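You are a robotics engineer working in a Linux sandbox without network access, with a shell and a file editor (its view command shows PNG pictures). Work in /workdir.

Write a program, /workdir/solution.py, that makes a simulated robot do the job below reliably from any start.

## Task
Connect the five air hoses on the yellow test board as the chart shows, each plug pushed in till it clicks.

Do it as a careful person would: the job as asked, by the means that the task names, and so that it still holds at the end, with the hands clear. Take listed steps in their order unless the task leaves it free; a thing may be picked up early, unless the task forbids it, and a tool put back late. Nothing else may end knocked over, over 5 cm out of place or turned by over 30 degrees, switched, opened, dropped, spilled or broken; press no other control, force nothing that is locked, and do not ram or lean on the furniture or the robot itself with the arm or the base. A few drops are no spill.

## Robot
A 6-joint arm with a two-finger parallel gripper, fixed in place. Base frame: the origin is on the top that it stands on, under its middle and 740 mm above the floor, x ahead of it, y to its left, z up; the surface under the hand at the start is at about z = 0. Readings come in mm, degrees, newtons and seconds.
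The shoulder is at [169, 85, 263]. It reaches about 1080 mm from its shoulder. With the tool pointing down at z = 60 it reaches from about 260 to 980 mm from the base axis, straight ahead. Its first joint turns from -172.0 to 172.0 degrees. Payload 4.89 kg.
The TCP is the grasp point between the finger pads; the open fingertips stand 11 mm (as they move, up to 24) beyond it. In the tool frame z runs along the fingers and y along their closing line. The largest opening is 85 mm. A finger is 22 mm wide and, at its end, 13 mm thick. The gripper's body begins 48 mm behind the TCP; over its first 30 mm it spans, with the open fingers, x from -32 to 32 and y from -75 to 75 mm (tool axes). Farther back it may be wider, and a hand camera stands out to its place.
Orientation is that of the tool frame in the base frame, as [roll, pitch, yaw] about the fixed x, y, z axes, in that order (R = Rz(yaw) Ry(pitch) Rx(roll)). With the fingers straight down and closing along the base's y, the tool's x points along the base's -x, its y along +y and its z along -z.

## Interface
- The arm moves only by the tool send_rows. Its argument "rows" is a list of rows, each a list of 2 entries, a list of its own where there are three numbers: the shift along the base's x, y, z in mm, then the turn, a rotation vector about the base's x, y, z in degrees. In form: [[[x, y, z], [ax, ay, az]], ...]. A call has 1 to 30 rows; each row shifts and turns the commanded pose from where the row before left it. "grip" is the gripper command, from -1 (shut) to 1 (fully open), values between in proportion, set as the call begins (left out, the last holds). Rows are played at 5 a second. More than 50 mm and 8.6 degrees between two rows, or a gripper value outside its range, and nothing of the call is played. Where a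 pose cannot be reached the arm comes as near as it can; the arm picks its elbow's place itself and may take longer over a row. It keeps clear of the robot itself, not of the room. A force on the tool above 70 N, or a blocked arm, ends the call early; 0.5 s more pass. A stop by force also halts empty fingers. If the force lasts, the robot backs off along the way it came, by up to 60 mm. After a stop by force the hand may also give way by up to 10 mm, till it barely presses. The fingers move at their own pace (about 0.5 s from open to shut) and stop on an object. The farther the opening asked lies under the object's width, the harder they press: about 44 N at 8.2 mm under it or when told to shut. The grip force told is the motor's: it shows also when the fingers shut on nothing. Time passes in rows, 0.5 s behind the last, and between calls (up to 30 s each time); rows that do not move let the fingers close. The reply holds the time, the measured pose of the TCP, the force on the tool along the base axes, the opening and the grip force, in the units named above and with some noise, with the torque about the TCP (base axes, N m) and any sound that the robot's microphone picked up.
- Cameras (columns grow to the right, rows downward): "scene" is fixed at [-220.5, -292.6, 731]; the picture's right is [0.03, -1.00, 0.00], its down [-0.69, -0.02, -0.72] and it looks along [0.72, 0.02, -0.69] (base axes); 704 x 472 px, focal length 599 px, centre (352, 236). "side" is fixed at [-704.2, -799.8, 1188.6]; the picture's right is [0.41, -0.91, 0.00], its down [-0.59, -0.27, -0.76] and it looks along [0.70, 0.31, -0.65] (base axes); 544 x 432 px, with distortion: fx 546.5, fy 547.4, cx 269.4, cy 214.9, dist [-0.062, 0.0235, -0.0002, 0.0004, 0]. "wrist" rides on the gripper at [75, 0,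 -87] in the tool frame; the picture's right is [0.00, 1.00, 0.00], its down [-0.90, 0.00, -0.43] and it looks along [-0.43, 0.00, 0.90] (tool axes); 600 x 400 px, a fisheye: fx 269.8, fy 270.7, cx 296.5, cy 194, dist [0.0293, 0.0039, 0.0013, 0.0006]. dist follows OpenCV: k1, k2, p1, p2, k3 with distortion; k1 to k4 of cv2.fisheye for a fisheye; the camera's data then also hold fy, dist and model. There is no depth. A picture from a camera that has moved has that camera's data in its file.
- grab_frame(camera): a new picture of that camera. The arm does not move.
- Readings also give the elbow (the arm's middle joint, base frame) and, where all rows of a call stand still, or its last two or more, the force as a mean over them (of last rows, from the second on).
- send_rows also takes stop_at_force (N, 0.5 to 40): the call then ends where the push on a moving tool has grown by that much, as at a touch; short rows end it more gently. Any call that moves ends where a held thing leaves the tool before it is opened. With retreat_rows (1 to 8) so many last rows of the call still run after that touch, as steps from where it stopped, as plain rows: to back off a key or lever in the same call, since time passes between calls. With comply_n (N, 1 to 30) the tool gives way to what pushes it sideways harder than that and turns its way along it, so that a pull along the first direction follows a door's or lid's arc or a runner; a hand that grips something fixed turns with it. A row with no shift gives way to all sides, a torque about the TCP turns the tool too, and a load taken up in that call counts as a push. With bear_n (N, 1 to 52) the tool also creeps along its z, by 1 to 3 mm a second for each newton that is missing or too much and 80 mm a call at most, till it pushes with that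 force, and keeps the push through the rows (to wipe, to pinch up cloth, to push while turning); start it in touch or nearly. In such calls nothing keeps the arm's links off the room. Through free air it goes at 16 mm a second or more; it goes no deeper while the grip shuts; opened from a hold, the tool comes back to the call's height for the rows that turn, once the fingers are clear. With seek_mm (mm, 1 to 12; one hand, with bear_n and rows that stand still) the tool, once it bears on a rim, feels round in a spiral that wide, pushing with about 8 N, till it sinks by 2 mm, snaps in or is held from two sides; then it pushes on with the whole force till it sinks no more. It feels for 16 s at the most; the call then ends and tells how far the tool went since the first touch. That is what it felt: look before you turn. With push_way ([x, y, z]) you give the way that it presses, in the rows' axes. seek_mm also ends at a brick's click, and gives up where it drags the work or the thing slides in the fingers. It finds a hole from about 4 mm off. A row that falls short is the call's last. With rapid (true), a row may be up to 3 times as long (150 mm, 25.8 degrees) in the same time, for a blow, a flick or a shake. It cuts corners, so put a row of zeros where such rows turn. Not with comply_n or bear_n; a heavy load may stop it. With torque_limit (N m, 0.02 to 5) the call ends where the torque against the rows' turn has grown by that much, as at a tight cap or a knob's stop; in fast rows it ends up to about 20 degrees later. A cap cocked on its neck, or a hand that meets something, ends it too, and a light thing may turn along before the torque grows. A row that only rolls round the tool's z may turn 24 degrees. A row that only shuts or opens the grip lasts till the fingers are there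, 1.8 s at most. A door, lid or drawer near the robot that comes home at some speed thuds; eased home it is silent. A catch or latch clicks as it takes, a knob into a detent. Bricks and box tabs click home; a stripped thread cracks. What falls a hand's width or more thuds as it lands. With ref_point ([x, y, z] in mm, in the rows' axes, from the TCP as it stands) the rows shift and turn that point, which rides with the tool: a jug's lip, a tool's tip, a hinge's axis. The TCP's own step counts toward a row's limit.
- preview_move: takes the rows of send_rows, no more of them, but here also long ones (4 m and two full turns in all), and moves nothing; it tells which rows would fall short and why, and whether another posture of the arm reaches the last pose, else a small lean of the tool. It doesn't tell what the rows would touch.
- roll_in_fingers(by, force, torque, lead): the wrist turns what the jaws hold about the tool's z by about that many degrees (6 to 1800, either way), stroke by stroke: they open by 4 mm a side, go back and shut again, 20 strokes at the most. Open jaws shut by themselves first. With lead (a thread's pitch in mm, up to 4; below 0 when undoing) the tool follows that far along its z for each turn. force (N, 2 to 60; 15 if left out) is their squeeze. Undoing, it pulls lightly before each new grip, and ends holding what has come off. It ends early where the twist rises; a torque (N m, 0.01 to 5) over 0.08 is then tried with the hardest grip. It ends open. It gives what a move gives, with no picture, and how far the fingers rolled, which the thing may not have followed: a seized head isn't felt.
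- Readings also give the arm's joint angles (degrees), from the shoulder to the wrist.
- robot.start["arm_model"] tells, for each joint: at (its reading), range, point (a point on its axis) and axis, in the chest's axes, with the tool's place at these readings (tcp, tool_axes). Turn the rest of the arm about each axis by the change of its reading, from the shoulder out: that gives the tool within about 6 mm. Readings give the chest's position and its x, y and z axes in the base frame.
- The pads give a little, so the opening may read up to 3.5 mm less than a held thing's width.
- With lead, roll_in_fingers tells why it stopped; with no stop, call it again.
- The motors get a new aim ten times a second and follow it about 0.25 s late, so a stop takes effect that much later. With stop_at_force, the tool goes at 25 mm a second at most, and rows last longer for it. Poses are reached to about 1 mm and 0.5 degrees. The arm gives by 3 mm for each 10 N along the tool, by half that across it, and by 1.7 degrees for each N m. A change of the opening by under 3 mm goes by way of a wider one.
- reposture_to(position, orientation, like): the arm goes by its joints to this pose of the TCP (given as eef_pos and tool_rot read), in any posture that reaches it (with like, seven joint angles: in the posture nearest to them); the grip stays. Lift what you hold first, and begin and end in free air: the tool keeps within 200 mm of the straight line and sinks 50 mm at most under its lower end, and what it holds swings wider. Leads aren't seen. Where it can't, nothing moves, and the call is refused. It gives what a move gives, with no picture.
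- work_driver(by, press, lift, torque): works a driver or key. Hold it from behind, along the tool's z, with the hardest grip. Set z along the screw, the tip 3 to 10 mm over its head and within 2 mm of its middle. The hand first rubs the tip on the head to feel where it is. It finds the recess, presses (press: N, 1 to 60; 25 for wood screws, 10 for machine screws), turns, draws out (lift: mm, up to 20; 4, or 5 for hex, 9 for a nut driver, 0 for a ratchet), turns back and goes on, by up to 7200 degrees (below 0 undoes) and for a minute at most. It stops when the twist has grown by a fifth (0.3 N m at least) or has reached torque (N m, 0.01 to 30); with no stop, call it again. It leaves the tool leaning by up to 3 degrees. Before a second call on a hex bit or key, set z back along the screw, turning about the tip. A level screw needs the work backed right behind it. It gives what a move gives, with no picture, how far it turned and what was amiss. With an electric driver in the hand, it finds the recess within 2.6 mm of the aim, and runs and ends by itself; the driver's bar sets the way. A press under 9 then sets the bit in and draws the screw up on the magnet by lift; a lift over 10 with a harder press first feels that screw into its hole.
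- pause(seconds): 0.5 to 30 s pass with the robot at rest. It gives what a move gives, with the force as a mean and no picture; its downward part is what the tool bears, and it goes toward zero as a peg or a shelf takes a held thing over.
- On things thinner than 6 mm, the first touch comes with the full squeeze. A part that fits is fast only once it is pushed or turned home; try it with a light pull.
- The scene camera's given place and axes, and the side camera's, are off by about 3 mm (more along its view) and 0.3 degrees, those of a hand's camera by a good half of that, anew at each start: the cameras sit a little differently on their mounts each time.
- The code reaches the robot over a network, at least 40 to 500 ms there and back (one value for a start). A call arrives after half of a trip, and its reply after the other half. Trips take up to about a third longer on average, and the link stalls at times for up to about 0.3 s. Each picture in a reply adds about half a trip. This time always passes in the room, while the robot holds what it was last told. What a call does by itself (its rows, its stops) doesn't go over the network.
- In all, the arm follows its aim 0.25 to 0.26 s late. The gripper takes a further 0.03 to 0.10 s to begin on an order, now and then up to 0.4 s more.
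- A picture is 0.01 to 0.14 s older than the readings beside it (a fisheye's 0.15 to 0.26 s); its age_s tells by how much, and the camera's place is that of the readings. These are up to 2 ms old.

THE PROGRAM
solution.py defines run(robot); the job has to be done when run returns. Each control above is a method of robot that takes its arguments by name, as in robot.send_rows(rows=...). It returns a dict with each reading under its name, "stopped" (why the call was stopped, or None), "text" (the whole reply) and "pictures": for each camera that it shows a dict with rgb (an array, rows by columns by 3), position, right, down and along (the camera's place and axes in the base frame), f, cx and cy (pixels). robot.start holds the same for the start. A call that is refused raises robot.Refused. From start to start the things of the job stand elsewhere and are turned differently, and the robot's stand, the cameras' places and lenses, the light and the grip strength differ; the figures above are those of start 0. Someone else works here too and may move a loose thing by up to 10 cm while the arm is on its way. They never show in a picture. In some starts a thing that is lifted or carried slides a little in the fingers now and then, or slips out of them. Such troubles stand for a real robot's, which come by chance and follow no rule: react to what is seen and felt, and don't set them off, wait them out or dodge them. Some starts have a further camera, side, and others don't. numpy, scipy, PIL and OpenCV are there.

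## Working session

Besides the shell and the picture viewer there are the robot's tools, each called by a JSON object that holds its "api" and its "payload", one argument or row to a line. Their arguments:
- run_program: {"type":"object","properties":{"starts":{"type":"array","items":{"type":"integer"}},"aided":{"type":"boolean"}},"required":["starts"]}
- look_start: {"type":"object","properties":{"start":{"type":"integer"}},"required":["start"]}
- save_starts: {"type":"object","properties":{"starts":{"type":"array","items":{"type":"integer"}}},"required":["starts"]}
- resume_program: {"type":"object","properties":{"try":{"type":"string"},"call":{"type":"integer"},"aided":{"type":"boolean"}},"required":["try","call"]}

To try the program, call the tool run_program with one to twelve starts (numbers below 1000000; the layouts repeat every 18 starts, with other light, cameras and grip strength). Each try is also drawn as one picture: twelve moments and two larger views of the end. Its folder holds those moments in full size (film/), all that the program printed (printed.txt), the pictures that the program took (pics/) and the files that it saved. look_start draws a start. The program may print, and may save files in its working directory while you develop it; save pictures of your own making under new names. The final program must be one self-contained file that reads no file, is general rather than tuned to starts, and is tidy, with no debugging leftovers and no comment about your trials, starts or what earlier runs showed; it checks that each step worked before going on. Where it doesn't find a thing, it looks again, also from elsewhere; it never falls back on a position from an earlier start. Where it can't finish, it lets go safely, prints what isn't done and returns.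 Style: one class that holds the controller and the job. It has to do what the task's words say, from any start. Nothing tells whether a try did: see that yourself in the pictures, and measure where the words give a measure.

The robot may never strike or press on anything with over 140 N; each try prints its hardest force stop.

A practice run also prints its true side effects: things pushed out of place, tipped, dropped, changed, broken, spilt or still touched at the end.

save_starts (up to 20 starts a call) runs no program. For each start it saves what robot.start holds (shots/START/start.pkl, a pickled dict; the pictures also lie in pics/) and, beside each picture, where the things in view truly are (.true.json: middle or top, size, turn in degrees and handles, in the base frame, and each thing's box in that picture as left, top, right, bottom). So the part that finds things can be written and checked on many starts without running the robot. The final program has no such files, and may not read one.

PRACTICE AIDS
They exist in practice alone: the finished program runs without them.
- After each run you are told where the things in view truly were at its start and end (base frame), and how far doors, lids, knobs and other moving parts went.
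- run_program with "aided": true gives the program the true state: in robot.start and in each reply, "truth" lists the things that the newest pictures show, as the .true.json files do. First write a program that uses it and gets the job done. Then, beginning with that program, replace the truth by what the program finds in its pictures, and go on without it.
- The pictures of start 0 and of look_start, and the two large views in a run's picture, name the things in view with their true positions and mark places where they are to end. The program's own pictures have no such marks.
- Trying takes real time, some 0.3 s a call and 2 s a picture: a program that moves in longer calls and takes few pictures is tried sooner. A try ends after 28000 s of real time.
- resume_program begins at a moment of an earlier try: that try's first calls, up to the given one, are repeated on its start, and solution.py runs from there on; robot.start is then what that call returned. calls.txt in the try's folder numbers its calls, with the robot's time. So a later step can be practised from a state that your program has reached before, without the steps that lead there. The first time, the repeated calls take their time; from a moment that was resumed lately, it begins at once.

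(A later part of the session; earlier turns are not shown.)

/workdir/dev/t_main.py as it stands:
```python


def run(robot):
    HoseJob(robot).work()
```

```bash
cd /workdir/dev; ls -la; wc -l p*.py t_main.py; cat build.sh; cat p1_head.py
```

```text
total 136
drwxr-xr-x 2 agent agent  4096 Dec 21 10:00 .
drwxr-xr-x 7 agent agent  4096 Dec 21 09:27 ..
-rw-r--r-- 1 agent agent  2604 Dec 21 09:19 ba.py
-rw-r--r-- 1 agent agent  2770 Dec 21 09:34 base.py
-rw-r--r-- 1 agent agent   213 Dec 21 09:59 build.sh
-rw-r--r-- 1 agent agent  1991 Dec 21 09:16 cam.py
-rw-r--r-- 1 agent agent   815 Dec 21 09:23 mont.py
-rw-r--r-- 1 agent agent   479 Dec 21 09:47 o1.py
-rw-r--r-- 1 agent agent  1133 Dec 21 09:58 o2.py
-rw-r--r-- 1 agent agent  1283 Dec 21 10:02 o3.py
-rw-r--r-- 1 agent agent  1133 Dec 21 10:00 o4.py
-rw-r--r-- 1 agent agent 12057 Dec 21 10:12 p1_head.py
-rw-r--r-- 1 agent agent 10233 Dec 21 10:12 p2_vision.py
-rw-r--r-- 1 agent agent 17240 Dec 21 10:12 p3_ctrl.py
-rw-r--r-- 1 agent agent 31179 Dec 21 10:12 p4_job.py
-rw-r--r-- 1 agent agent    44 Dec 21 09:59 t_main.py
-rw-r--r-- 1 agent agent   592 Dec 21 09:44 t_survey.py
-rw-r--r-- 1 agent agent  1335 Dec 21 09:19 tri.py
-rw-r--r-- 1 agent agent  1701 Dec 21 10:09 viz.py
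  257 p1_head.py
  197 p2_vision.py
  308 p3_ctrl.py
  538 p4_job.py
    4 t_main.py
 1304 total
cd /workdir/dev; cat p1_head.py p2_vision.py p3_ctrl.py p4_job.py ${1:-t_main.py} > ../solution.py; python3 -m pyflakes ../solution.py 2>/dev/null; python3 -c "import ast;ast.parse(open('../solution.py').read())"
"""Connect the five air hoses on the yellow test board as the air plan chart shows.

Lengths are in mm, angles in degrees. Once the board is found, all places are in its frame: the origin lies
on the table under valve 3, x runs toward the lift cylinder, y toward the chart and z up.
"""
from itertools import combinations, product
from types import SimpleNamespace

import cv2
import numpy as np
from scipy.optimize import least_squares
from scipy.spatial.transform import Rotation

UP = np.array([0.0, 0.0, 1.0])

# The chart: which hose joins which valve to which port.
PLAN = {
    "yellow": ("valve 3", "VACUUM"),
    "green": ("valve 1", "SWING A"),
    "orange": ("valve 2", "SWING B"),
    "red": ("valve 4", "LIFT UP"),
    "blue": ("valve 5", "LIFT DOWN"),
}
# A connected hose is in the hand's way at the sockets of these others, so they come first.
COMES_AFTER = {"yellow": (), "green": ("yellow",), "orange": ("yellow", "green"), "red": (), "blue": ("red",)}
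HUES = {"red": (-14, 12), "orange": (13, 36), "yellow": (39, 72), "green": (110, 170), "blue": (214, 230)}

# The board: the mouths of its sockets, and its solid parts as lowest and highest corners.
SOCKETS = {name: np.array(place, float) for name, place in {
    "valve 1": (-80, 0, 52), "valve 2": (-40, 0, 52), "valve 3": (0, 0, 52), "valve 4": (40, 0, 52),
    "valve 5": (80, 0, 52), "SWING A": (-285, 59, 58), "SWING B": (-235, 59, 58), "VACUUM": (-150, 69, 48),
    "LIFT UP": (170, 59, 58), "LIFT DOWN": (275, 59, 58)}.items()}
BOARD_PARTS = np.array([
    [(-330, -47, 0), (330, 103, 6)], [(-110, -41, 0), (110, 49, 14)], [(-96, -38, 0), (96, 48, 44)],
    [(-310, 22, 0), (-210, 88, 50)], [(-210, 45, 0), (-190, 65, 38)], [(-174, 31, 0), (-126, 91, 40)],
    [(-126, 60, 0), (-88, 78, 32)], [(146, 24, 0), (299, 88, 50)], [(299, 50, 0), (330, 62, 34)]], float)
ROBOT_PLATE = np.array([(-120, -208, 0), (153, 140, 101)], float)

# A plug, along its axis from the middle of its square body toward the tip.
BODY_HALF = np.array([10.0, 7.0, 7.0])
TIP, TAIL = 23.0, -20.0
SEATED = 11.0
HOSE_RADIUS, HOSE_LENGTH = 3.2, 340.0
# The free end of a hose hangs so far behind a plug that dips so much, and rests so far from a seated plug.
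HANG_REACH, HANG_DIP, LANDING_REACH = 160.0, 48.0, 265.0

# The hand: the reach of the fingertips, the opening for a pick, and balls (x, y, z, radius) round its body.
FINGER_REACH, FINGER_HALF_WIDTH, FINGER_THICK = 24.3, 11.0, 13.0
PICK_OPENING, BACK_OFF = 26.0, 55.0
USUAL_HOLD = SimpleNamespace(place=np.array([-1.9, 0.0, 19.2]), slant=42.0)
HAND_BALLS = np.array([
    (0, 27, -28, 17), (0, -27, -28, 17), (0, 61, -42, 16), (0, -61, -42, 16), (0, 58, -68, 18), (0, -58, -68, 18),
    (0, 25, -65, 24), (0, -25, -65, 24), (0, 0, -75, 32), (0, 0, -105, 39), (0, 0, -135, 40), (0, 0, -165, 41),
    (0, 0, -200, 45), (0, 0, -242, 52), (0, 0, -270, 48), (85, 0, -100, 20), (55, 0, -114, 10),
    (-40, 0, -100, 25)], float)


def unit(v):
    return v / np.maximum(np.linalg.norm(v, axis=-1, keepdims=True), 1e-9)


def heading(azimuth, dip=0.0):
    """The unit vector at this azimuth that dips so far below the level."""
    a, d = np.radians(azimuth), np.radians(dip)
    return np.stack(np.broadcast_arrays(np.cos(a) * np.cos(d), np.sin(a) * np.cos(d), -np.sin(d)), -1)


def azimuth_of(v):
    return np.degrees(np.arctan2(v[..., 1], v[..., 0]))


def wrap(angle):
    return (angle + 180.0) % 360.0 - 180.0


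def turn(axis, angle):
    return Rotation.from_rotvec(np.asarray(axis, float) * angle, degrees=True).as_matrix()


def tool_axes(azimuth, tilt):
    """Tool axes as columns: the camera on the side of the azimuth, the fingers swung toward it by the tilt."""
    x, z = heading(azimuth, -tilt), heading(azimuth, 90.0 - tilt)
    return np.stack([x, np.cross(z, x), z], -1)


def box_distance(points, box):
    """Signed distance of points from an upright box."""
    beyond = np.maximum(box[0] - points, points - box[1])
    return np.linalg.norm(np.maximum(beyond, 0), axis=-1) + np.minimum(beyond.max(-1), 0)


def ramp(value, low, high):
    return np.clip((value - low) / (high - low), 0, 1)


def hose_bow(socket, plug, axis):
    """Points along a hose that rises from a socket and bows over to a plug with this middle and axis."""
    start, end = SOCKETS[socket] + (SEATED - TAIL) * UP, plug + TAIL * axis
    t = np.linspace(0, 1, 24)[:, None]
    for handle in range(40, 260, 5):
        curve = ((1 - t) ** 3 * start + 3 * t * (1 - t) ** 2 * (start + handle * UP)
                 + 3 * t * t * (1 - t) * (end - handle * axis) + t ** 3 * end)
        if np.linalg.norm(np.diff(curve, axis=0), axis=1).sum() >= HOSE_LENGTH:
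            break
    return curve


def finger_points(opening, step=8.0):
    """Points in the outer ends of both fingers, in the tool frame."""
    def span(start, end):
        return np.linspace(start, end, 1 + int(np.ceil(abs(end - start) / step)))

    return np.array([(x, side * y, z) for side in (-1, 1) for y in span(opening / 2, opening / 2 + FINGER_THICK)
                     for x in span(-FINGER_HALF_WIDTH, FINGER_HALF_WIDTH) for z in span(FINGER_REACH, 1.0)])


def make_view(picture, balance=1.0):
    """A picture, with its colours balanced, and its camera in the base frame."""
    u, _, v = np.linalg.svd(np.array([picture["right"], picture["down"], picture["along"]], float))
    return SimpleNamespace(
        rgb=np.ascontiguousarray(picture["rgb"] * (balance / 255), np.float32),
        position=np.array(picture["position"], float), axes=u @ v,
        focal=np.array([picture["f"], picture.get("fy", picture["f"])], float),
        centre=np.array([picture["cx"], picture["cy"]], float), fisheye=picture.get("model") == "fisheye",
        dist=np.array(picture.get("dist", [0.0] * 5), float), colours={},
        free=np.ones(picture["rgb"].shape[:2], np.float32))


def placed_view(view, origin, axes, mount):
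    """The view in another frame, with the camera's mounting error (shift and turn) taken out."""
    position = view.position + mount[:3] @ view.axes
    return SimpleNamespace(**{**vars(view), "position": (position - origin) @ axes,
                              "axes": turn(mount[3:], 1.0) @ view.axes @ axes})


def project(view, points):
    q = (np.asarray(points, float) - view.position) @ view.axes.T
    k = view.dist
    if view.fisheye:
        r = np.maximum(np.hypot(q[..., 0], q[..., 1]), 1e-9)
        angle = np.arctan2(r, q[..., 2])
        s = angle * angle
        gain = angle * (1 + s * (k[0] + s * (k[1] + s * (k[2] + s * k[3])))) / r
    else:
        depth = np.maximum(q[..., 2], 1e-3)
        s = np.minimum((q[..., 0] ** 2 + q[..., 1] ** 2) / depth ** 2, 1.0)
        gain = (1 + s * (k[0] + s * (k[1] + s * k[4]))) / depth
    return q[..., :2] * gain[..., None] * view.focal + view.centre


def sight_line(view, points):
    return unit(np.asarray(points, float) - view.position)


def sample(view, image, points):
    """The values of an image of this view where the points appear; 0 outside it."""
    uv = np.clip(project(view, points), -9999, 9999).astype(np.float32)
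    flat = uv.reshape(-1, 2)
    grid = np.concatenate([flat, np.zeros((-len(flat) % 1024, 2), np.float32)]).reshape(-1, 1024, 2)
    values = cv2.remap(image, grid, None, cv2.INTER_LINEAR)
    return values.reshape(-1, *image.shape[2:])[:len(flat)].reshape(uv.shape[:-1] + image.shape[2:])


def level_grid(x_range, y_range, z, step):
    x, y = np.meshgrid(np.arange(*x_range, step), np.arange(*y_range, step))
    return np.stack([x, y, np.full(x.shape, float(z))], -1)


def hue_map(view, hues, pale=0.25, full=0.45):
    """For each pixel, from 0 to 1, how clearly it has a hue in this range."""
    if "hsv" not in view.colours:
        view.colours["hsv"] = cv2.cvtColor(view.rgb, cv2.COLOR_RGB2HSV)
    hue, saturation, value = cv2.split(view.colours["hsv"])
    inside = (hues[1] - hues[0]) / 2 - np.abs(wrap(hue - (hues[0] + hues[1]) / 2))
    return (ramp(inside, -2, 2) * ramp(saturation, pale, full) * ramp(value, 0.08, 0.2)).astype(np.float32)


def colour_map(view, colour):
    if colour not in view.colours:
        view.colours[colour] = hue_map(view, HUES[colour], 0.17, 0.35)
    return view.colours[colour]


def spot_kernel(core, ring, step):
    """A filter that gives the mean over a disc less the mean over a ring round it."""
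    half = int(np.ceil(ring[1] / step))
    r = np.hypot(*np.meshgrid(*[np.arange(-half, half + 1) * step] * 2))
    disc, band = ramp(core - r, -step, step), ramp(np.minimum(r - ring[0], ring[1] - r), -step, step)
    return (disc / disc.sum() - band / band.sum()).astype(np.float32)


def find_yellow_board(views, ruled_out):
    """The rough middle and direction (either way round) of the board, and how well it showed."""
    step = 10.0
    grid = level_grid((-1300, 1300), (-1300, 1300), 5, step)
    possible = np.hypot(grid[..., 0], grid[..., 1]) < 880
    for place in ruled_out:
        possible &= np.linalg.norm(grid - place, axis=-1) > 150
    yellow = sum(sample(view, cv2.blur(hue_map(view, (34, 64)) * view.free, (3, 3)), grid) for view in views)
    x, y = np.meshgrid(*[np.arange(-40, 41) * step] * 2)
    half = (BOARD_PARTS[0, 1] - BOARD_PARTS[0, 0]) / 2
    best = (0.0, None, None)
    for yaw in range(0, 180, 3):
        c, s, _ = heading(yaw)
        out = np.maximum(np.abs(x * c + y * s) - half[0], np.abs(y * c - x * s) - half[1])
        kernel = ((out < 0) * 1.0 - (out >= 0) * (out < 40) * 0.5) / (out < 0).sum()
        score = cv2.filter2D(yellow, -1, kernel.astype(np.float32)) * possible
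        peak = np.unravel_index(score.argmax(), score.shape)
        if score[peak] > best[0]:
            best = (float(score[peak]), grid[peak] * (1, 1, 0), float(yaw))
    return best


def match_sockets(view, middle, yaw):
    """Slide the pattern of the ten sockets over the blue spots in a view: score, origin and yaw."""
    step, reach = 1.5, 80
    blue = hue_map(view, (195, 226), 0.12, 0.35)
    kernel = spot_kernel(6.5, (9.5, 13), step)
    spots = {}
    for z in {place[2] for place in SOCKETS.values()}:
        grid = level_grid((-480, 480), (-480, 480), z, step) + middle
        spots[z] = np.clip(cv2.filter2D(sample(view, blue, grid), -1, kernel), 0, 0.5)
    best = (0.0, None, None)
    for guess in np.add.outer([yaw, yaw + 180], np.arange(-10, 10.1, 0.4)).ravel():
        axes = turn(UP, guess)
        total = 0
        for place in SOCKETS.values():
            column, row = np.round(((axes @ place)[:2] + 480) / step).astype(int)
            total = total + spots[place[2]][row - reach:row + reach + 1, column - reach:column + reach + 1]
        row, column = np.unravel_index(total.argmax(), total.shape)
        if total[row, column] > best[0]:
            best = (float(total[row, column]), middle + np.array([column - reach, row - reach, 0]) * step, guess)
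    return best


def find_bore(view, mouth):
    """The pixel of the dark bore in the blue ring of the socket near this place, or None."""
    step = 0.25
    grid = level_grid((-12, 12.1), (-12, 12.1), 0, step)
    if sample(view, view.free, mouth + grid[::16, ::16]).min() < 0.5:
        return None
    rgb = sample(view, view.rgb, mouth + grid)
    blueness = (rgb[..., 2] - rgb[..., 0]) / (rgb[..., 2] + rgb[..., 0] + 0.08)
    score = cv2.filter2D(blueness, -1, -spot_kernel(3.2, (4.3, 6.0), step))
    score[np.hypot(grid[..., 0], grid[..., 1]) > 5.5] = 0
    if score.max() < 0.1:
        return None
    weight = np.maximum(score - 0.85 * score.max(), 0)
    return project(view, mouth + (grid * weight[..., None]).sum((0, 1)) / weight.sum())


def free_pixels(view, opening):
    """1 where the hand camera sees past the hand and its lens's rim."""
    rows, columns = np.indices(view.rgb.shape[:2])
    right, down = (columns - view.centre[0]) / view.focal[0], (rows - view.centre[1]) / view.focal[1]
    hand = (down > 0.33) | ((down > 0.06) & (np.abs(right) < 0.11 + 0.0042 * opening + 0.55 * (down - 0.06)))
    return ((np.hypot(right, down) < 1.08) & ~hand).astype(np.float32)
```

```bash
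cd /workdir/dev; cat p2_vision.py
```

```text
def pixel_rays(view, pixels):
    """Unit sight lines through pixels of the fisheye."""
    xy = (np.asarray(pixels, float) - view.centre) / view.focal
    radius = np.maximum(np.linalg.norm(xy, axis=-1, keepdims=True), 1e-9)
    angle, k = radius, view.dist
    for _ in range(4):
        s = angle * angle
        angle = radius / (1 + s * (k[0] + s * (k[1] + s * (k[2] + s * k[3]))))
    return np.concatenate([xy / radius * np.sin(angle), np.cos(angle)], -1) @ view.axes


def board_pixels(view):
    """1 where the view shows the board, whose yellow is that of the yellow hose."""
    if "board" not in view.colours:
        rays = pixel_rays(view, np.indices(view.free.shape)[::-1].transpose(1, 2, 0))
        places = view.position + rays * ((view.position[2] - 5) / np.maximum(-rays[..., 2:], 1e-3))
        view.colours["board"] = (box_distance(places, BOARD_PARTS[0]) < 3).astype(np.float32)
    return view.colours["board"]


def telling_pixels(view, colour):
    """1 where a hose of this colour would stand out if it were there."""
    return view.free * (1 - board_pixels(view)) if colour == "yellow" else view.free


def presence(views, colour, points):
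    """For each point, from 0 to 1, how surely a hose of this colour is there: all views must agree."""
    least, seen = np.ones(points.shape[:-1]), np.zeros(points.shape[:-1], bool)
    for view in views:
        telling = sample(view, telling_pixels(view, colour), points) > 0.9
        least = np.where(telling, np.minimum(least, sample(view, colour_map(view, colour), points)), least)
        seen |= telling
    return least * seen


def touched_volume(views, colour, centre, points):
    """For each set of points near a place: how many lie in, or just over, a hose of this colour."""
    step, low = 2.0, np.r_[centre[:2] - 44, max(centre[2] - 20, 3)]
    shape = np.array([45, 45, 20])
    taken = presence(views, colour, low + step * np.indices(shape).transpose(1, 2, 3, 0)) > 0.5
    cells = np.clip(np.round((points - 2 * UP - low) / step).astype(int), 0, shape - 1)
    return taken[cells[..., 0], cells[..., 1], cells[..., 2]].sum(-1)


def find_table_edge(views):
    """The y at which the table's colour ends in front of the board."""
    grid = level_grid((-200, 200), (-400, -60), 0, 4)
    rows = np.median([np.median(sample(view, view.rgb, grid), 1) for view in views], 0)
    tints = rows / (rows.mean(1, keepdims=True) + 1e-3)
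    jumps = np.linalg.norm(tints[2:] - tints[:-2], axis=1) + np.linalg.norm(rows[2:] - rows[:-2], axis=1)
    return float(grid[1 + jumps.argmax(), 0, 1])


def body_rays(view, colour):
    """Sight lines to the patches of a colour that are as thick and as short as a plug's body."""
    mask = (colour_map(view, colour) * telling_pixels(view, colour) > 0.5).astype(np.uint8)
    rays = []
    for outline in cv2.findContours(mask, cv2.RETR_CCOMP, cv2.CHAIN_APPROX_NONE)[0]:
        left, top, width, height = cv2.boundingRect(outline)
        if min(width, height) < 4:
            continue
        patch = cv2.drawContours(np.zeros((height + 2, width + 2), np.uint8), [outline], -1, 1, -1,
                                 offset=(1 - left, 1 - top))
        depth = cv2.distanceTransform(patch, cv2.DIST_L2, cv2.DIST_MASK_PRECISE)
        core = np.argwhere(depth > 0.75 * depth.max())[:, ::-1] + (left - 1, top - 1)
        ray = pixel_rays(view, core.mean(0))
        scale = (view.position[2] - 15) / max(-ray[2], 0.05) / view.focal[0]
        if 5.0 < depth.max() * scale < 13 and np.ptp(core, axis=0).max() * scale < 22:
            rays.append(ray)
    return rays


def body_shift(view, colour, centre, axis):
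    """How far a plug lies along its axis from where it is thought to be, and how well it shows (up to 1)."""
    step = 0.25
    sight = sight_line(view, centre)
    across = unit(np.cross(sight, axis))
    face = centre + BODY_HALF[1] * np.cross(across, axis)
    points = face + np.arange(-29, 29.1, step)[:, None, None] * axis + np.array([-1.5, 0, 1.5])[:, None] * across
    profile = 2 * sample(view, colour_map(view, colour), points).mean(1) - 1
    pattern = np.where(np.abs(np.arange(-16, 16.1, step)) < BODY_HALF[0] + 0.4, 1.0, -1.0)
    scores = np.correlate(profile, pattern) / len(pattern)
    shifts = np.arange(-13, 13.1, step)
    return shifts[scores > scores.max() - 0.02].mean() + 1.5 * np.tan(np.arcsin(sight @ axis)), scores.max()


def area_on_board(views, colour):
    """How many square mm of a hose lie on the board and its parts."""
    step = 2.0
    grid = level_grid((-320, 320), (-25, 100), 0, step)
    for low, high in BOARD_PARTS:
        grid[((grid >= low) & (grid <= high))[..., :2].all(-1), 2] = high[2]
    found = np.max([presence(views, colour, grid + rise * UP) for rise in (3, 10, 17, 24, 31)], 0) > 0.6
    for mouth in SOCKETS.values():
        found &= np.linalg.norm((grid - mouth)[..., :2], axis=-1) > 14
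    return found.sum() * step ** 2


def plug_axes(azimuth, dip, roll):
    """A plug's axes as columns: toward its tip, then across its flats."""
    return Rotation.from_euler("ZYX", [azimuth, dip, roll], degrees=True).as_matrix()


def ray_gap(rays, offset, axes, half):
    """How far sight lines pass outside a box whose middle lies at this offset from the eye."""
    normals = unit(np.cross((rays @ axes)[:, None], np.eye(3)))
    return (np.abs(normals @ (offset @ axes)) - np.abs(normals) @ half).max(1)


def plug_gaps(view, rays, v):
    """For a plug's middle and angles: how far sight lines pass its body, its stub of hose and its metal parts."""
    axes = plug_axes(*v[3:6])

    def rod(start, end, radius):
        offset = v[:3] + axes[:, 0] * (start + end) / 2 - view.position
        return ray_gap(rays, offset, axes, np.array([(end - start) / 2 - radius, 0, 0])) - radius

    return (ray_gap(rays, v[:3] - view.position, axes, BODY_HALF - 2) - 2, rod(TAIL - 22, TAIL, HOSE_RADIUS),
            rod(TAIL, TIP, 4.0))


def plug_pixels(view, colour, v):
    """The pixels round a plug that tell of its outline: their sight lines, their colour and their size."""
    scale = np.linalg.norm(v[:3] - view.position) / view.focal[0]
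    reach = np.arange(-int(36 / scale), int(36 / scale) + 1, max(1, int(0.7 / scale)))
    pixels = np.round(project(view, v[:3])).astype(int) + np.stack(np.meshgrid(reach, reach), -1).reshape(-1, 2)
    pixels = pixels[((pixels >= 0) & (pixels < view.free.shape[::-1])).all(1)]
    at = (pixels[:, 1], pixels[:, 0])
    rays = pixel_rays(view, pixels)
    body, stub, metal = plug_gaps(view, rays, v)
    hidden = sum(colour_map(view, other)[at] for other in HUES if other not in (colour, "yellow")) > 0.3
    from_middle = np.linalg.norm(np.cross(rays, v[:3] - view.position), axis=1)
    stub_end = np.linalg.norm(np.cross(sight_line(view, v[:3]), plug_axes(*v[3:6])[:, 0])) * (12 - TAIL)
    useful = (body < 5) | ((np.minimum(stub, metal) < 4) & (from_middle < stub_end))
    useful &= (telling_pixels(view, colour)[at] > 0.5) & ~hidden & ~((metal < 0.5) & (body < 1))
    return rays[useful], colour_map(view, colour)[at][useful], scale


def aim_plug(views, colour, centre):
    """The azimuth and dip in which a plug points, from where its hose shows."""
    angles = np.array(list(product(range(0, 360, 5), range(-24, 85, 6))), float)
    points = centre + heading(*angles.T)[:, None] * np.array([-23, -27, -31, -35, -15, 17])[:, None]
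    weights = np.array([1, 1, 1, 0.5, -0.7, -0.7])
    score = sum(sample(view, cv2.blur(colour_map(view, colour), (3, 3)), points) @ weights for view in views)
    return angles[score.argmax()]


def fit_plug(views, colour, centre, angles=None):
    """Lay a plug's outline over its colour in several views."""
    views = [view for view in views if sample(view, view.free, centre) > 0.5]
    if len(views) < 2:
        return None
    v = np.r_[centre, np.r_[aim_plug(views, colour, centre), 0] if angles is None else angles, 0]
    for _ in range(3):
        patches = [plug_pixels(view, colour, v) for view in views]

        def misfits(change):
            w = v + change
            gaps = [np.minimum(*plug_gaps(view, rays, w)[:2]) - w[6] for view, (rays, _, _) in zip(views, patches)]
            return [(1 - np.tanh(gap / (0.3 + 0.6 * scale))) / 2 - seen
                    for gap, (_, seen, scale) in zip(gaps, patches)]

        def residuals(change):
            return np.concatenate(misfits(change) + [(v + change)[5:] / (25, 0.5), change[:5] / 30])

        change = least_squares(residuals, np.zeros(7), x_scale=[1, 1, 1, 5, 5, 10, 0.5], max_nfev=8, ftol=1e-3).x
        errors = [np.sqrt(np.mean(error ** 2)) if len(error) > 20 else 1.0 for error in misfits(change)]
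        v = v + change
    axis = heading(*v[3:5])
    behind = v[:3] + axis * np.arange(TAIL - 16, TAIL - 3, 2.0)[:, None]
    stub = np.mean([sample(view, colour_map(view, colour), behind) for view in views])
    sound = max(errors) < 0.3 and abs(v[6]) < 2 and stub > 0.4
    return SimpleNamespace(colour=colour, centre=v[:3], angles=v[3:6], axis=axis, sound=sound, errors=errors, grow=v[6], stub=stub)


def find_plugs(views, colour):
    """The loose plugs of a colour that show in at least two views."""
    sightings = [(view, ray) for view in views for ray in body_rays(view, colour)]
    places = []
    for (first, a), (second, b) in combinations(sightings, 2):
        if first is second or a @ b > 0.99:
            continue
        s, t = np.linalg.lstsq(np.stack([a, -b], 1), second.position - first.position, rcond=None)[0]
        near, far = first.position + s * a, second.position + t * b
        place = (near + far) / 2
        fixed = (any(np.hypot(*(place - mouth)[:2]) < 10 for mouth in SOCKETS.values())
                 or box_distance(place, BOARD_PARTS.transpose(1, 0, 2)).min() < 2)
        if np.linalg.norm(near - far) < 4 and 1 < place[2] < 75 and place[1] < 105 and not fixed:
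            places.append((a @ b, place))
    plugs, tried = [], []
    for _, place in sorted(places, key=lambda entry: entry[0]):
        if all(np.linalg.norm(place - other) > 10 for other in tried):
            tried.append(place)
            plugs.append(fit_plug(views, colour, place))
    return [plug for plug in plugs if plug and plug.sound]
```

```bash
cd /workdir/dev; cat p3_ctrl.py
```

```text
class HoseJob:
    """Drives the arm and does the job."""

    def __init__(self, robot):
        self.robot = robot
        self.reading = robot.start
        self.origin, self.axes = np.zeros(3), np.eye(3)
        self.mount = np.zeros(6)
        self.balance = 1.0
        self.board_found = False
        self.table_edge = None
        self.opening = float(robot.start["opening"])
        self.heard = ""
        self.hold = None
        self.seated = {}
        self.bows = {}
        self.landings = {}
        self.refused = []
        self.shifted = []
        self.tries = dict.fromkeys(PLAN, 0)
        self.doubt = False
        self.read_arm(robot.start)

    # The arm's geometry

    def read_arm(self, start):
        model = start["arm_model"]
        point, axis = np.array(model["point"], float), np.array(model["axis"], float)
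        point += start["chest position"]
        tcp = np.array(model["tcp"], float) + start["chest position"]

        def flat_length(v):
            return np.linalg.norm(v - (v @ axis[1]) * axis[1])

        self.arm = SimpleNamespace(
            pivot=point[0], side=(point[5] - point[0]) @ axis[1], upper=flat_length(point[3] - point[1]),
            fore=flat_length(point[4] - point[3]), wrist=abs((tcp - point[5]) @ axis[5]),
            tool=abs((tcp - point[5]) @ axis[6]), ranges=np.delete(np.array(model["range"], float), 2, 0))

    def wrist_axes(self, positions, fingers):
        """For TCP places and finger directions in the base frame: the wrist's place and the arm's axes there."""
        wrist = positions - self.arm.tool * fingers
        out = wrist - self.arm.pivot
        radius = np.maximum(np.hypot(out[:, 0], out[:, 1]), self.arm.side + 1)
        swing = azimuth_of(out) - np.degrees(np.arcsin(self.arm.side / radius))
        left = heading(swing + 90)
        return wrist, swing, left, unit(np.cross(left, fingers))

    def posture(self, positions, rotations):
        """Joint angles (elbow up), how many degrees the nearest is from its end, and balls round the arm."""
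        arm = self.arm
        positions, rotations = positions @ self.axes.T + self.origin, self.axes @ rotations
        x, z = rotations[:, :, 0], rotations[:, :, 2]
        wrist, swing, left, back = self.wrist_axes(positions, z)
        ahead = heading(swing)
        knuckle = wrist + arm.wrist * back
        out, high = ((knuckle - arm.pivot) * ahead).sum(1), knuckle[:, 2] - arm.pivot[2]
        bend = np.arccos(np.clip((out ** 2 + high ** 2 - arm.upper ** 2 - arm.fore ** 2)
                                 / (2 * arm.upper * arm.fore), -1, 1))
        lean = np.arctan2(out, high) - np.arctan2(arm.fore * np.sin(bend), arm.upper + arm.fore * np.cos(bend))
        pitch = np.arctan2(back[:, 2], -(back * ahead).sum(1))
        joints = np.degrees(np.stack([
            np.radians(wrap(swing)), lean, bend, lean + bend - pitch, np.arccos(np.clip((z * left).sum(1), -1, 1)),
            np.arctan2((x * np.cross(z, back)).sum(1), (x * back).sum(1))], 1))
        spare = np.minimum(joints - arm.ranges[:, 0], arm.ranges[:, 1] - joints)
        spare[:, 2] = np.minimum(spare[:, 2], joints[:, 2] - 14)
        spare[:, 4] = np.minimum(spare[:, 4], np.minimum(joints[:, 4], 180 - joints[:, 4]) - 18)
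        elbow = arm.pivot + arm.upper * (np.sin(lean)[:, None] * ahead + np.cos(lean)[:, None] * UP)
        inner = knuckle - (arm.side - 7) * left
        balls = [knuckle + 40 * back, knuckle, (knuckle + wrist) / 2, (knuckle + inner) / 2, inner,
                 0.8 * inner + 0.2 * elbow, 0.6 * inner + 0.4 * elbow, 0.3 * inner + 0.7 * elbow]
        upper = [arm.pivot + 138 * left + part * (elbow - arm.pivot) for part in (0, 0.25, 0.5, 0.75)]
        return (joints, spare.min(1), (np.stack(balls, 1) - self.origin) @ self.axes,
                (np.stack(upper, 1) - self.origin) @ self.axes)

    # Clearance

    def room_distance(self, points):
        """Distance of points from all that is fixed: table, board, seated plugs, chart, walls, the robot's foot."""
        base = points @ self.axes.T + self.origin
        column = np.hypot(base[..., 0] - self.arm.pivot[0], base[..., 1] - self.arm.pivot[1]) - 72
        distance = np.minimum(box_distance(base, ROBOT_PLATE), np.maximum(column, base[..., 2] - 340))
        distance = np.minimum(distance, points[..., 2])
        if not self.board_found:
            return distance
        x, y, z = points[..., 0], points[..., 1], points[..., 2]
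        chart = np.maximum((108 + 0.3 * z - y) * 0.95, z - 270)
        distance = np.minimum(distance, np.minimum(chart, np.minimum(390 - y, 590 - x)))
        low = z < 170
        near, nearest = points[low], distance[low]
        for part in BOARD_PARTS:
            nearest = np.minimum(nearest, box_distance(near, part))
        for name, mouth in SOCKETS.items():
            top = mouth[2] + (SEATED - TAIL if name in self.seated else 0)
            off = np.hypot(near[:, 0] - mouth[0], near[:, 1] - mouth[1]) - 8.5
            nearest = np.minimum(nearest, np.maximum(off, near[:, 2] - top))
        distance[low] = nearest
        return distance

    def clearances(self, positions, rotations, opening=PICK_OPENING):
        """For many poses: joints, spare joint travel, room at the fingertips and the rest, depth into hose bows."""
        joints, spare, arm_balls, upper_arm = self.posture(positions, rotations)
        fingers = positions[:, None] + finger_points(opening) @ rotations.transpose(0, 2, 1)
        hand = positions[:, None] + HAND_BALLS[:, :3] @ rotations.transpose(0, 2, 1)
        balls = np.concatenate([hand, arm_balls], 1)
        radii = np.concatenate([HAND_BALLS[:, 3], np.full(arm_balls.shape[1], 48.0)])
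        body = (self.room_distance(balls) - radii).min(1)
        own = np.linalg.norm(hand[:, :, None] - upper_arm[:, None], axis=-1) - HAND_BALLS[:, 3, None] - 66
        brush = np.zeros(len(positions))
        for bow in self.bows.values():
            gap = np.linalg.norm(balls[:, :, None] - bow, axis=-1) - radii[:, None]
            tips = np.linalg.norm(fingers[:, ::7, None] - bow, axis=-1)
            brush += (np.clip(24 - np.minimum(gap.min(1), tips.min(1)), 0, 40) ** 2).sum(1) / 150
        return SimpleNamespace(joints=joints, spare=spare, tips=self.room_distance(fingers).min(1),
                               body=np.minimum(body, own.min((1, 2))), brush=brush)

    def pose_costs(self, positions, rotations, tips=15.0, body=12.0, opening=PICK_OPENING):
        """A cost for each pose, infinite where the arm can't or mustn't go, and the joint angles."""
        room = self.clearances(np.asarray(positions), np.asarray(rotations), opening)
        cost = room.brush + 0.5 * np.maximum(12 - room.spare, 0) + 0.3 * np.maximum(25 - room.body, 0)
        return np.where((room.spare > 3) & (room.tips >= tips) & (room.body >= body), cost, np.inf), room.joints

    # Moving

    @property
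    def pose(self):
        rotation = Rotation.from_euler("xyz", self.reading["tool_rot"], degrees=True).as_matrix()
        return (np.array(self.reading["eef_pos"], float) - self.origin) @ self.axes, self.axes.T @ rotation

    def send(self, rows, **options):
        self.reading = self.robot.send_rows(rows=rows, **options)
        self.heard += " " + str(self.reading.get("heard") or "")
        return self.reading["stopped"]

    def rest(self, rows=1, **options):
        return self.send([[[0, 0, 0], [0, 0, 0]]] * rows, **options)

    def set_opening(self, opening):
        self.opening = opening
        self.rest(3, grip=opening / 42.5 - 1)

    def trace(self, poses, shift=30.0, swing=7.5):
        """Closely spaced poses along straight legs, rolling the wrist the way round that its range allows."""
        positions, rotations = [poses[0][0][None]], [poses[0][1][None]]
        rolls = self.posture(np.array([p for p, _ in poses]), np.array([r for _, r in poses]))[0][:, 5]
        for (p0, r0), (p1, r1), roll0, roll1 in zip(poses, poses[1:], rolls, rolls[1:]):
            t = np.linspace(0, 1, 61)[:, None]
            places, z = p0 + t * (p1 - p0), unit(r0[:, 2] + t * (r1[:, 2] - r0[:, 2]))
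            back = self.wrist_axes(places @ self.axes.T + self.origin, z @ self.axes.T)[3] @ self.axes
            roll = np.radians(roll0 + t * (roll1 - roll0))
            x = np.cos(roll) * back + np.sin(roll) * np.cross(z, back)
            frames = np.stack([x, np.cross(z, x), z], -1)
            turns = np.degrees(np.arccos(np.clip(((frames[1:] * frames[:-1]).sum((1, 2)) - 1) / 2, -1, 1)))
            effort = np.r_[0, np.cumsum(np.maximum(turns / swing, np.linalg.norm(p1 - p0) / 60 / shift) + 1e-9)]
            marks = np.interp(np.linspace(0, effort[-1], int(effort[-1]) + 2)[1:], effort, np.arange(61))
            low = np.minimum(marks.astype(int), 59)
            u, _, v = np.linalg.svd(frames[low] + (marks - low)[:, None, None] * (frames[low + 1] - frames[low]))
            positions.append(p0 + marks[:, None] / 60 * (p1 - p0))
            rotations.append(u @ v)
        return np.concatenate(positions), np.concatenate(rotations)

    def path_cost(self, poses, most_roll=np.inf):
        """Length plus brushing of a path; infinite if it comes closer to things than its own ends do."""
        positions, rotations = self.trace(poses, 20.0, 10.0)
        room = self.clearances(positions, rotations, self.opening)
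        for values, wanted in ((room.spare, 3.0), (room.tips, 20.0), (room.body, 15.0)):
            if values.min() < min(wanted, values[0], values[-1]) - 1:
                return np.inf
        if np.abs(np.diff(room.joints[:, 5])).sum() > most_roll:
            return np.inf
        return 0.3 * len(positions) + 0.3 * room.brush.sum()

    def follow(self, poses, shift=30.0, swing=7.5, settle=1, **options):
        """Go through these poses; gives the reason if the move was stopped."""
        positions, rotations = self.trace([self.pose] + list(poses), shift, swing)
        shifts = np.diff(positions, axis=0) @ self.axes.T
        turns = Rotation.from_matrix(rotations[1:] @ rotations[:-1].transpose(0, 2, 1)).as_rotvec(degrees=True)
        rows = [[s.tolist(), t.tolist()] for s, t in zip(shifts, turns @ self.axes.T)]
        rows += [[[0, 0, 0], [0, 0, 0]]] * settle
        for first in range(0, len(rows), 30):
            stopped = self.send(rows[first:first + 30], **options)
            if stopped:
                return stopped
        return None

    def move(self, poses, shift=30.0, swing=7.5, **options):
        stopped = self.follow(poses, shift, swing, **options)
        if stopped:
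            raise RuntimeError(f"a move ended early ({stopped})")

    def route(self, start, goal):
        """The cheapest of a few ways between two poses: its cost and its poses."""
        ways = [[goal]]
        for height, forward in product((150, 240, 310), (0, 120)):
            over = [(np.array([p[0], min(p[1], -forward) if forward else p[1], max(p[2], height)]), r)
                    for p, r in (start, goal)]
            ways += [[over[0], over[1], goal], [over[0], goal], [over[1], goal]]
        costs = [self.path_cost([start] + way) for way in ways]
        if min(costs) == np.inf:
            for x, height, azimuth in product((-60, 120), (220, 300), (110, 180, 250)):
                ways.append([(np.array([x, -150.0, height]), tool_axes(azimuth, 0)), goal])
                costs.append(self.path_cost([start] + ways[-1]))
        return min(costs), ways[int(np.argmin(costs))]

    def travel(self, poses, costs=0.0):
        """Take the empty hand to the handiest of these poses; gives its index."""
        if not len(poses):
            raise RuntimeError("no pose to go to")
        positions, rotations = np.array([p for p, _ in poses]), np.array([r for _, r in poses])
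        total, joints = self.pose_costs(positions, rotations)
        total = total + costs + np.abs(joints[:, 5] - self.reading["joint angles"][-1]) / 40
        for index in np.argsort(total)[:6]:
            if total[index] < np.inf:
                cost, way = self.route(self.pose, poses[index])
                if cost < np.inf:
                    self.move(way, 35.0, 8.0, settle=2)
                    return index
        raise RuntimeError("no clear way for the arm")

    # Looking

    def placed(self, view):
        return placed_view(view, self.origin, self.axes, self.mount)

    def raw_look(self):
        reply = self.robot.grab_frame(camera="wrist")
        self.truth = reply.get("truth")
        self.heard += " " + str(reply.get("heard") or "")
        view = make_view(reply["pictures"]["wrist"], self.balance)
        view.free = free_pixels(view, self.reading["opening"])
        return view

    def look(self):
        return self.placed(self.raw_look())

    @staticmethod
    def viewpoint(eye, target, azimuth):
        """The pose that puts the hand camera at the eye, with the target a little above the picture's middle."""
        sight = unit(np.asarray(target, float) - eye)
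        y = unit(np.cross(sight, heading(azimuth)))
        z = turn(y, 14.0) @ sight
        rotation = np.stack([np.cross(y, z), y, z], -1)
        return eye - rotation @ (75.0, 0.0, -87.0), rotation

    def look_at(self, target, offsets, azimuths, fussy=1.0):
        """Move the hand camera to one of these offsets from the target; earlier entries are preferred."""
        choices = list(product(enumerate(offsets), enumerate(azimuths)))
        target = np.asarray(target, float)
        self.travel([self.viewpoint(target + offset, target, azimuth) for (_, offset), (_, azimuth) in choices],
                    np.array([fussy * 4.0 * i + 2.0 * j for (i, _), (j, _) in choices]))

    def locate_board(self):
        """Find the board by its colour, then fix it, and the hand camera's mounting, by the sockets."""
        views = [make_view(picture) for name, picture in self.robot.start["pictures"].items() if name != "wrist"]
        position, rotation = self.pose
        self.opening = PICK_OPENING
        self.move([(np.r_[position[:2], max(position[2], 340.0)], rotation)], 25.0, grip=PICK_OPENING / 42.5 - 1)
        ruled_out = []
        for swing in (0, 50, -50, 100, -100):
            if swing:
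                place = self.arm.pivot * (1, 1, 0) + 480 * heading(swing) + 350 * UP
                self.travel([(place, tool_axes(swing + 180, 15))])
                views += [self.raw_look(), make_view(self.robot.grab_frame(camera="scene")["pictures"]["scene"])]
            score, middle, yaw = find_yellow_board(views, ruled_out)
            if score < 0.15:
                continue
            inward = unit((self.arm.pivot - middle) * (1, 1, 0))
            self.look_at(middle + 50 * UP, [390 * UP + back * inward for back in (0, 70, 140, 220)],
                         (yaw - 90, yaw + 90))
            views.append(self.raw_look())
            score, origin, yaw = match_sockets(views[-1], middle, yaw)
            if score > 1.5:
                self.origin, self.axes, self.board_found = origin, turn(UP, yaw), True
                table = sample(self.placed(views[-1]), views[-1].rgb, level_grid((-300, 300), (-200, -60), 0, 5))
                self.balance = 1 / np.median(table / (table.mean(-1, keepdims=True) + 1e-3), (0, 1))
                return self.calibrate()
            ruled_out.append(middle)
        raise RuntimeError("the yellow board was not found")

    def calibrate(self):
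        views = []
        for target, offset, azimuths in (
                ((-190, 40, 52), (30, -40, 200), (270, 290, 250)), ((-10, 0, 52), (0, -120, 130), (270, 250, 290)),
                ((170, 40, 52), (-50, -40, 200), (250, 230, 210)), ((30, 0, 52), (-80, -20, 170), (180, 200, 160)),
                ((-40, 0, 52), (0, -20, 200), (90, 110, 130))):
            try:
                self.look_at(target, [np.add(offset, (back, -20 * up, 40 * up))
                                      for up in (0, 1, 2) for back in (0, -60, 60)], azimuths)
                views.append(self.raw_look())
            except RuntimeError:
                continue
        for _ in range(2):
            marks = [(view, mouth, find_bore(self.placed(view), mouth)) for view in views for mouth in SOCKETS.values()
                     if np.linalg.norm(self.placed(view).position - mouth) < 300]
            marks = [mark for mark in marks if mark[2] is not None]
            if len(marks) < 10:
                raise RuntimeError("too few of the board's sockets could be seen")

            def misfit(v):
                origin, axes = self.origin + v[:3], turn(UP, v[3]) @ self.axes
                errors = [project(placed_view(view, origin, axes, v[4:]), mouth) - pixel for view, mouth, pixel in marks]
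                return np.r_[np.ravel(errors) / 0.3, (self.origin[2] + v[2]) / 0.5, v[4:7] / 2.0, v[7:] / 0.2]

            fit = least_squares(misfit, np.r_[np.zeros(4), self.mount], loss="cauchy", f_scale=2.0, diff_step=None).x
            self.origin, self.axes, self.mount = self.origin + fit[:3], turn(UP, fit[3]) @ self.axes, fit[4:]
        self.note("calibration", len(marks), np.median(np.abs(misfit(np.r_[np.zeros(4), self.mount]))) * 0.3, self.origin, azimuth_of(self.axes[:, 0]), self.mount)
```

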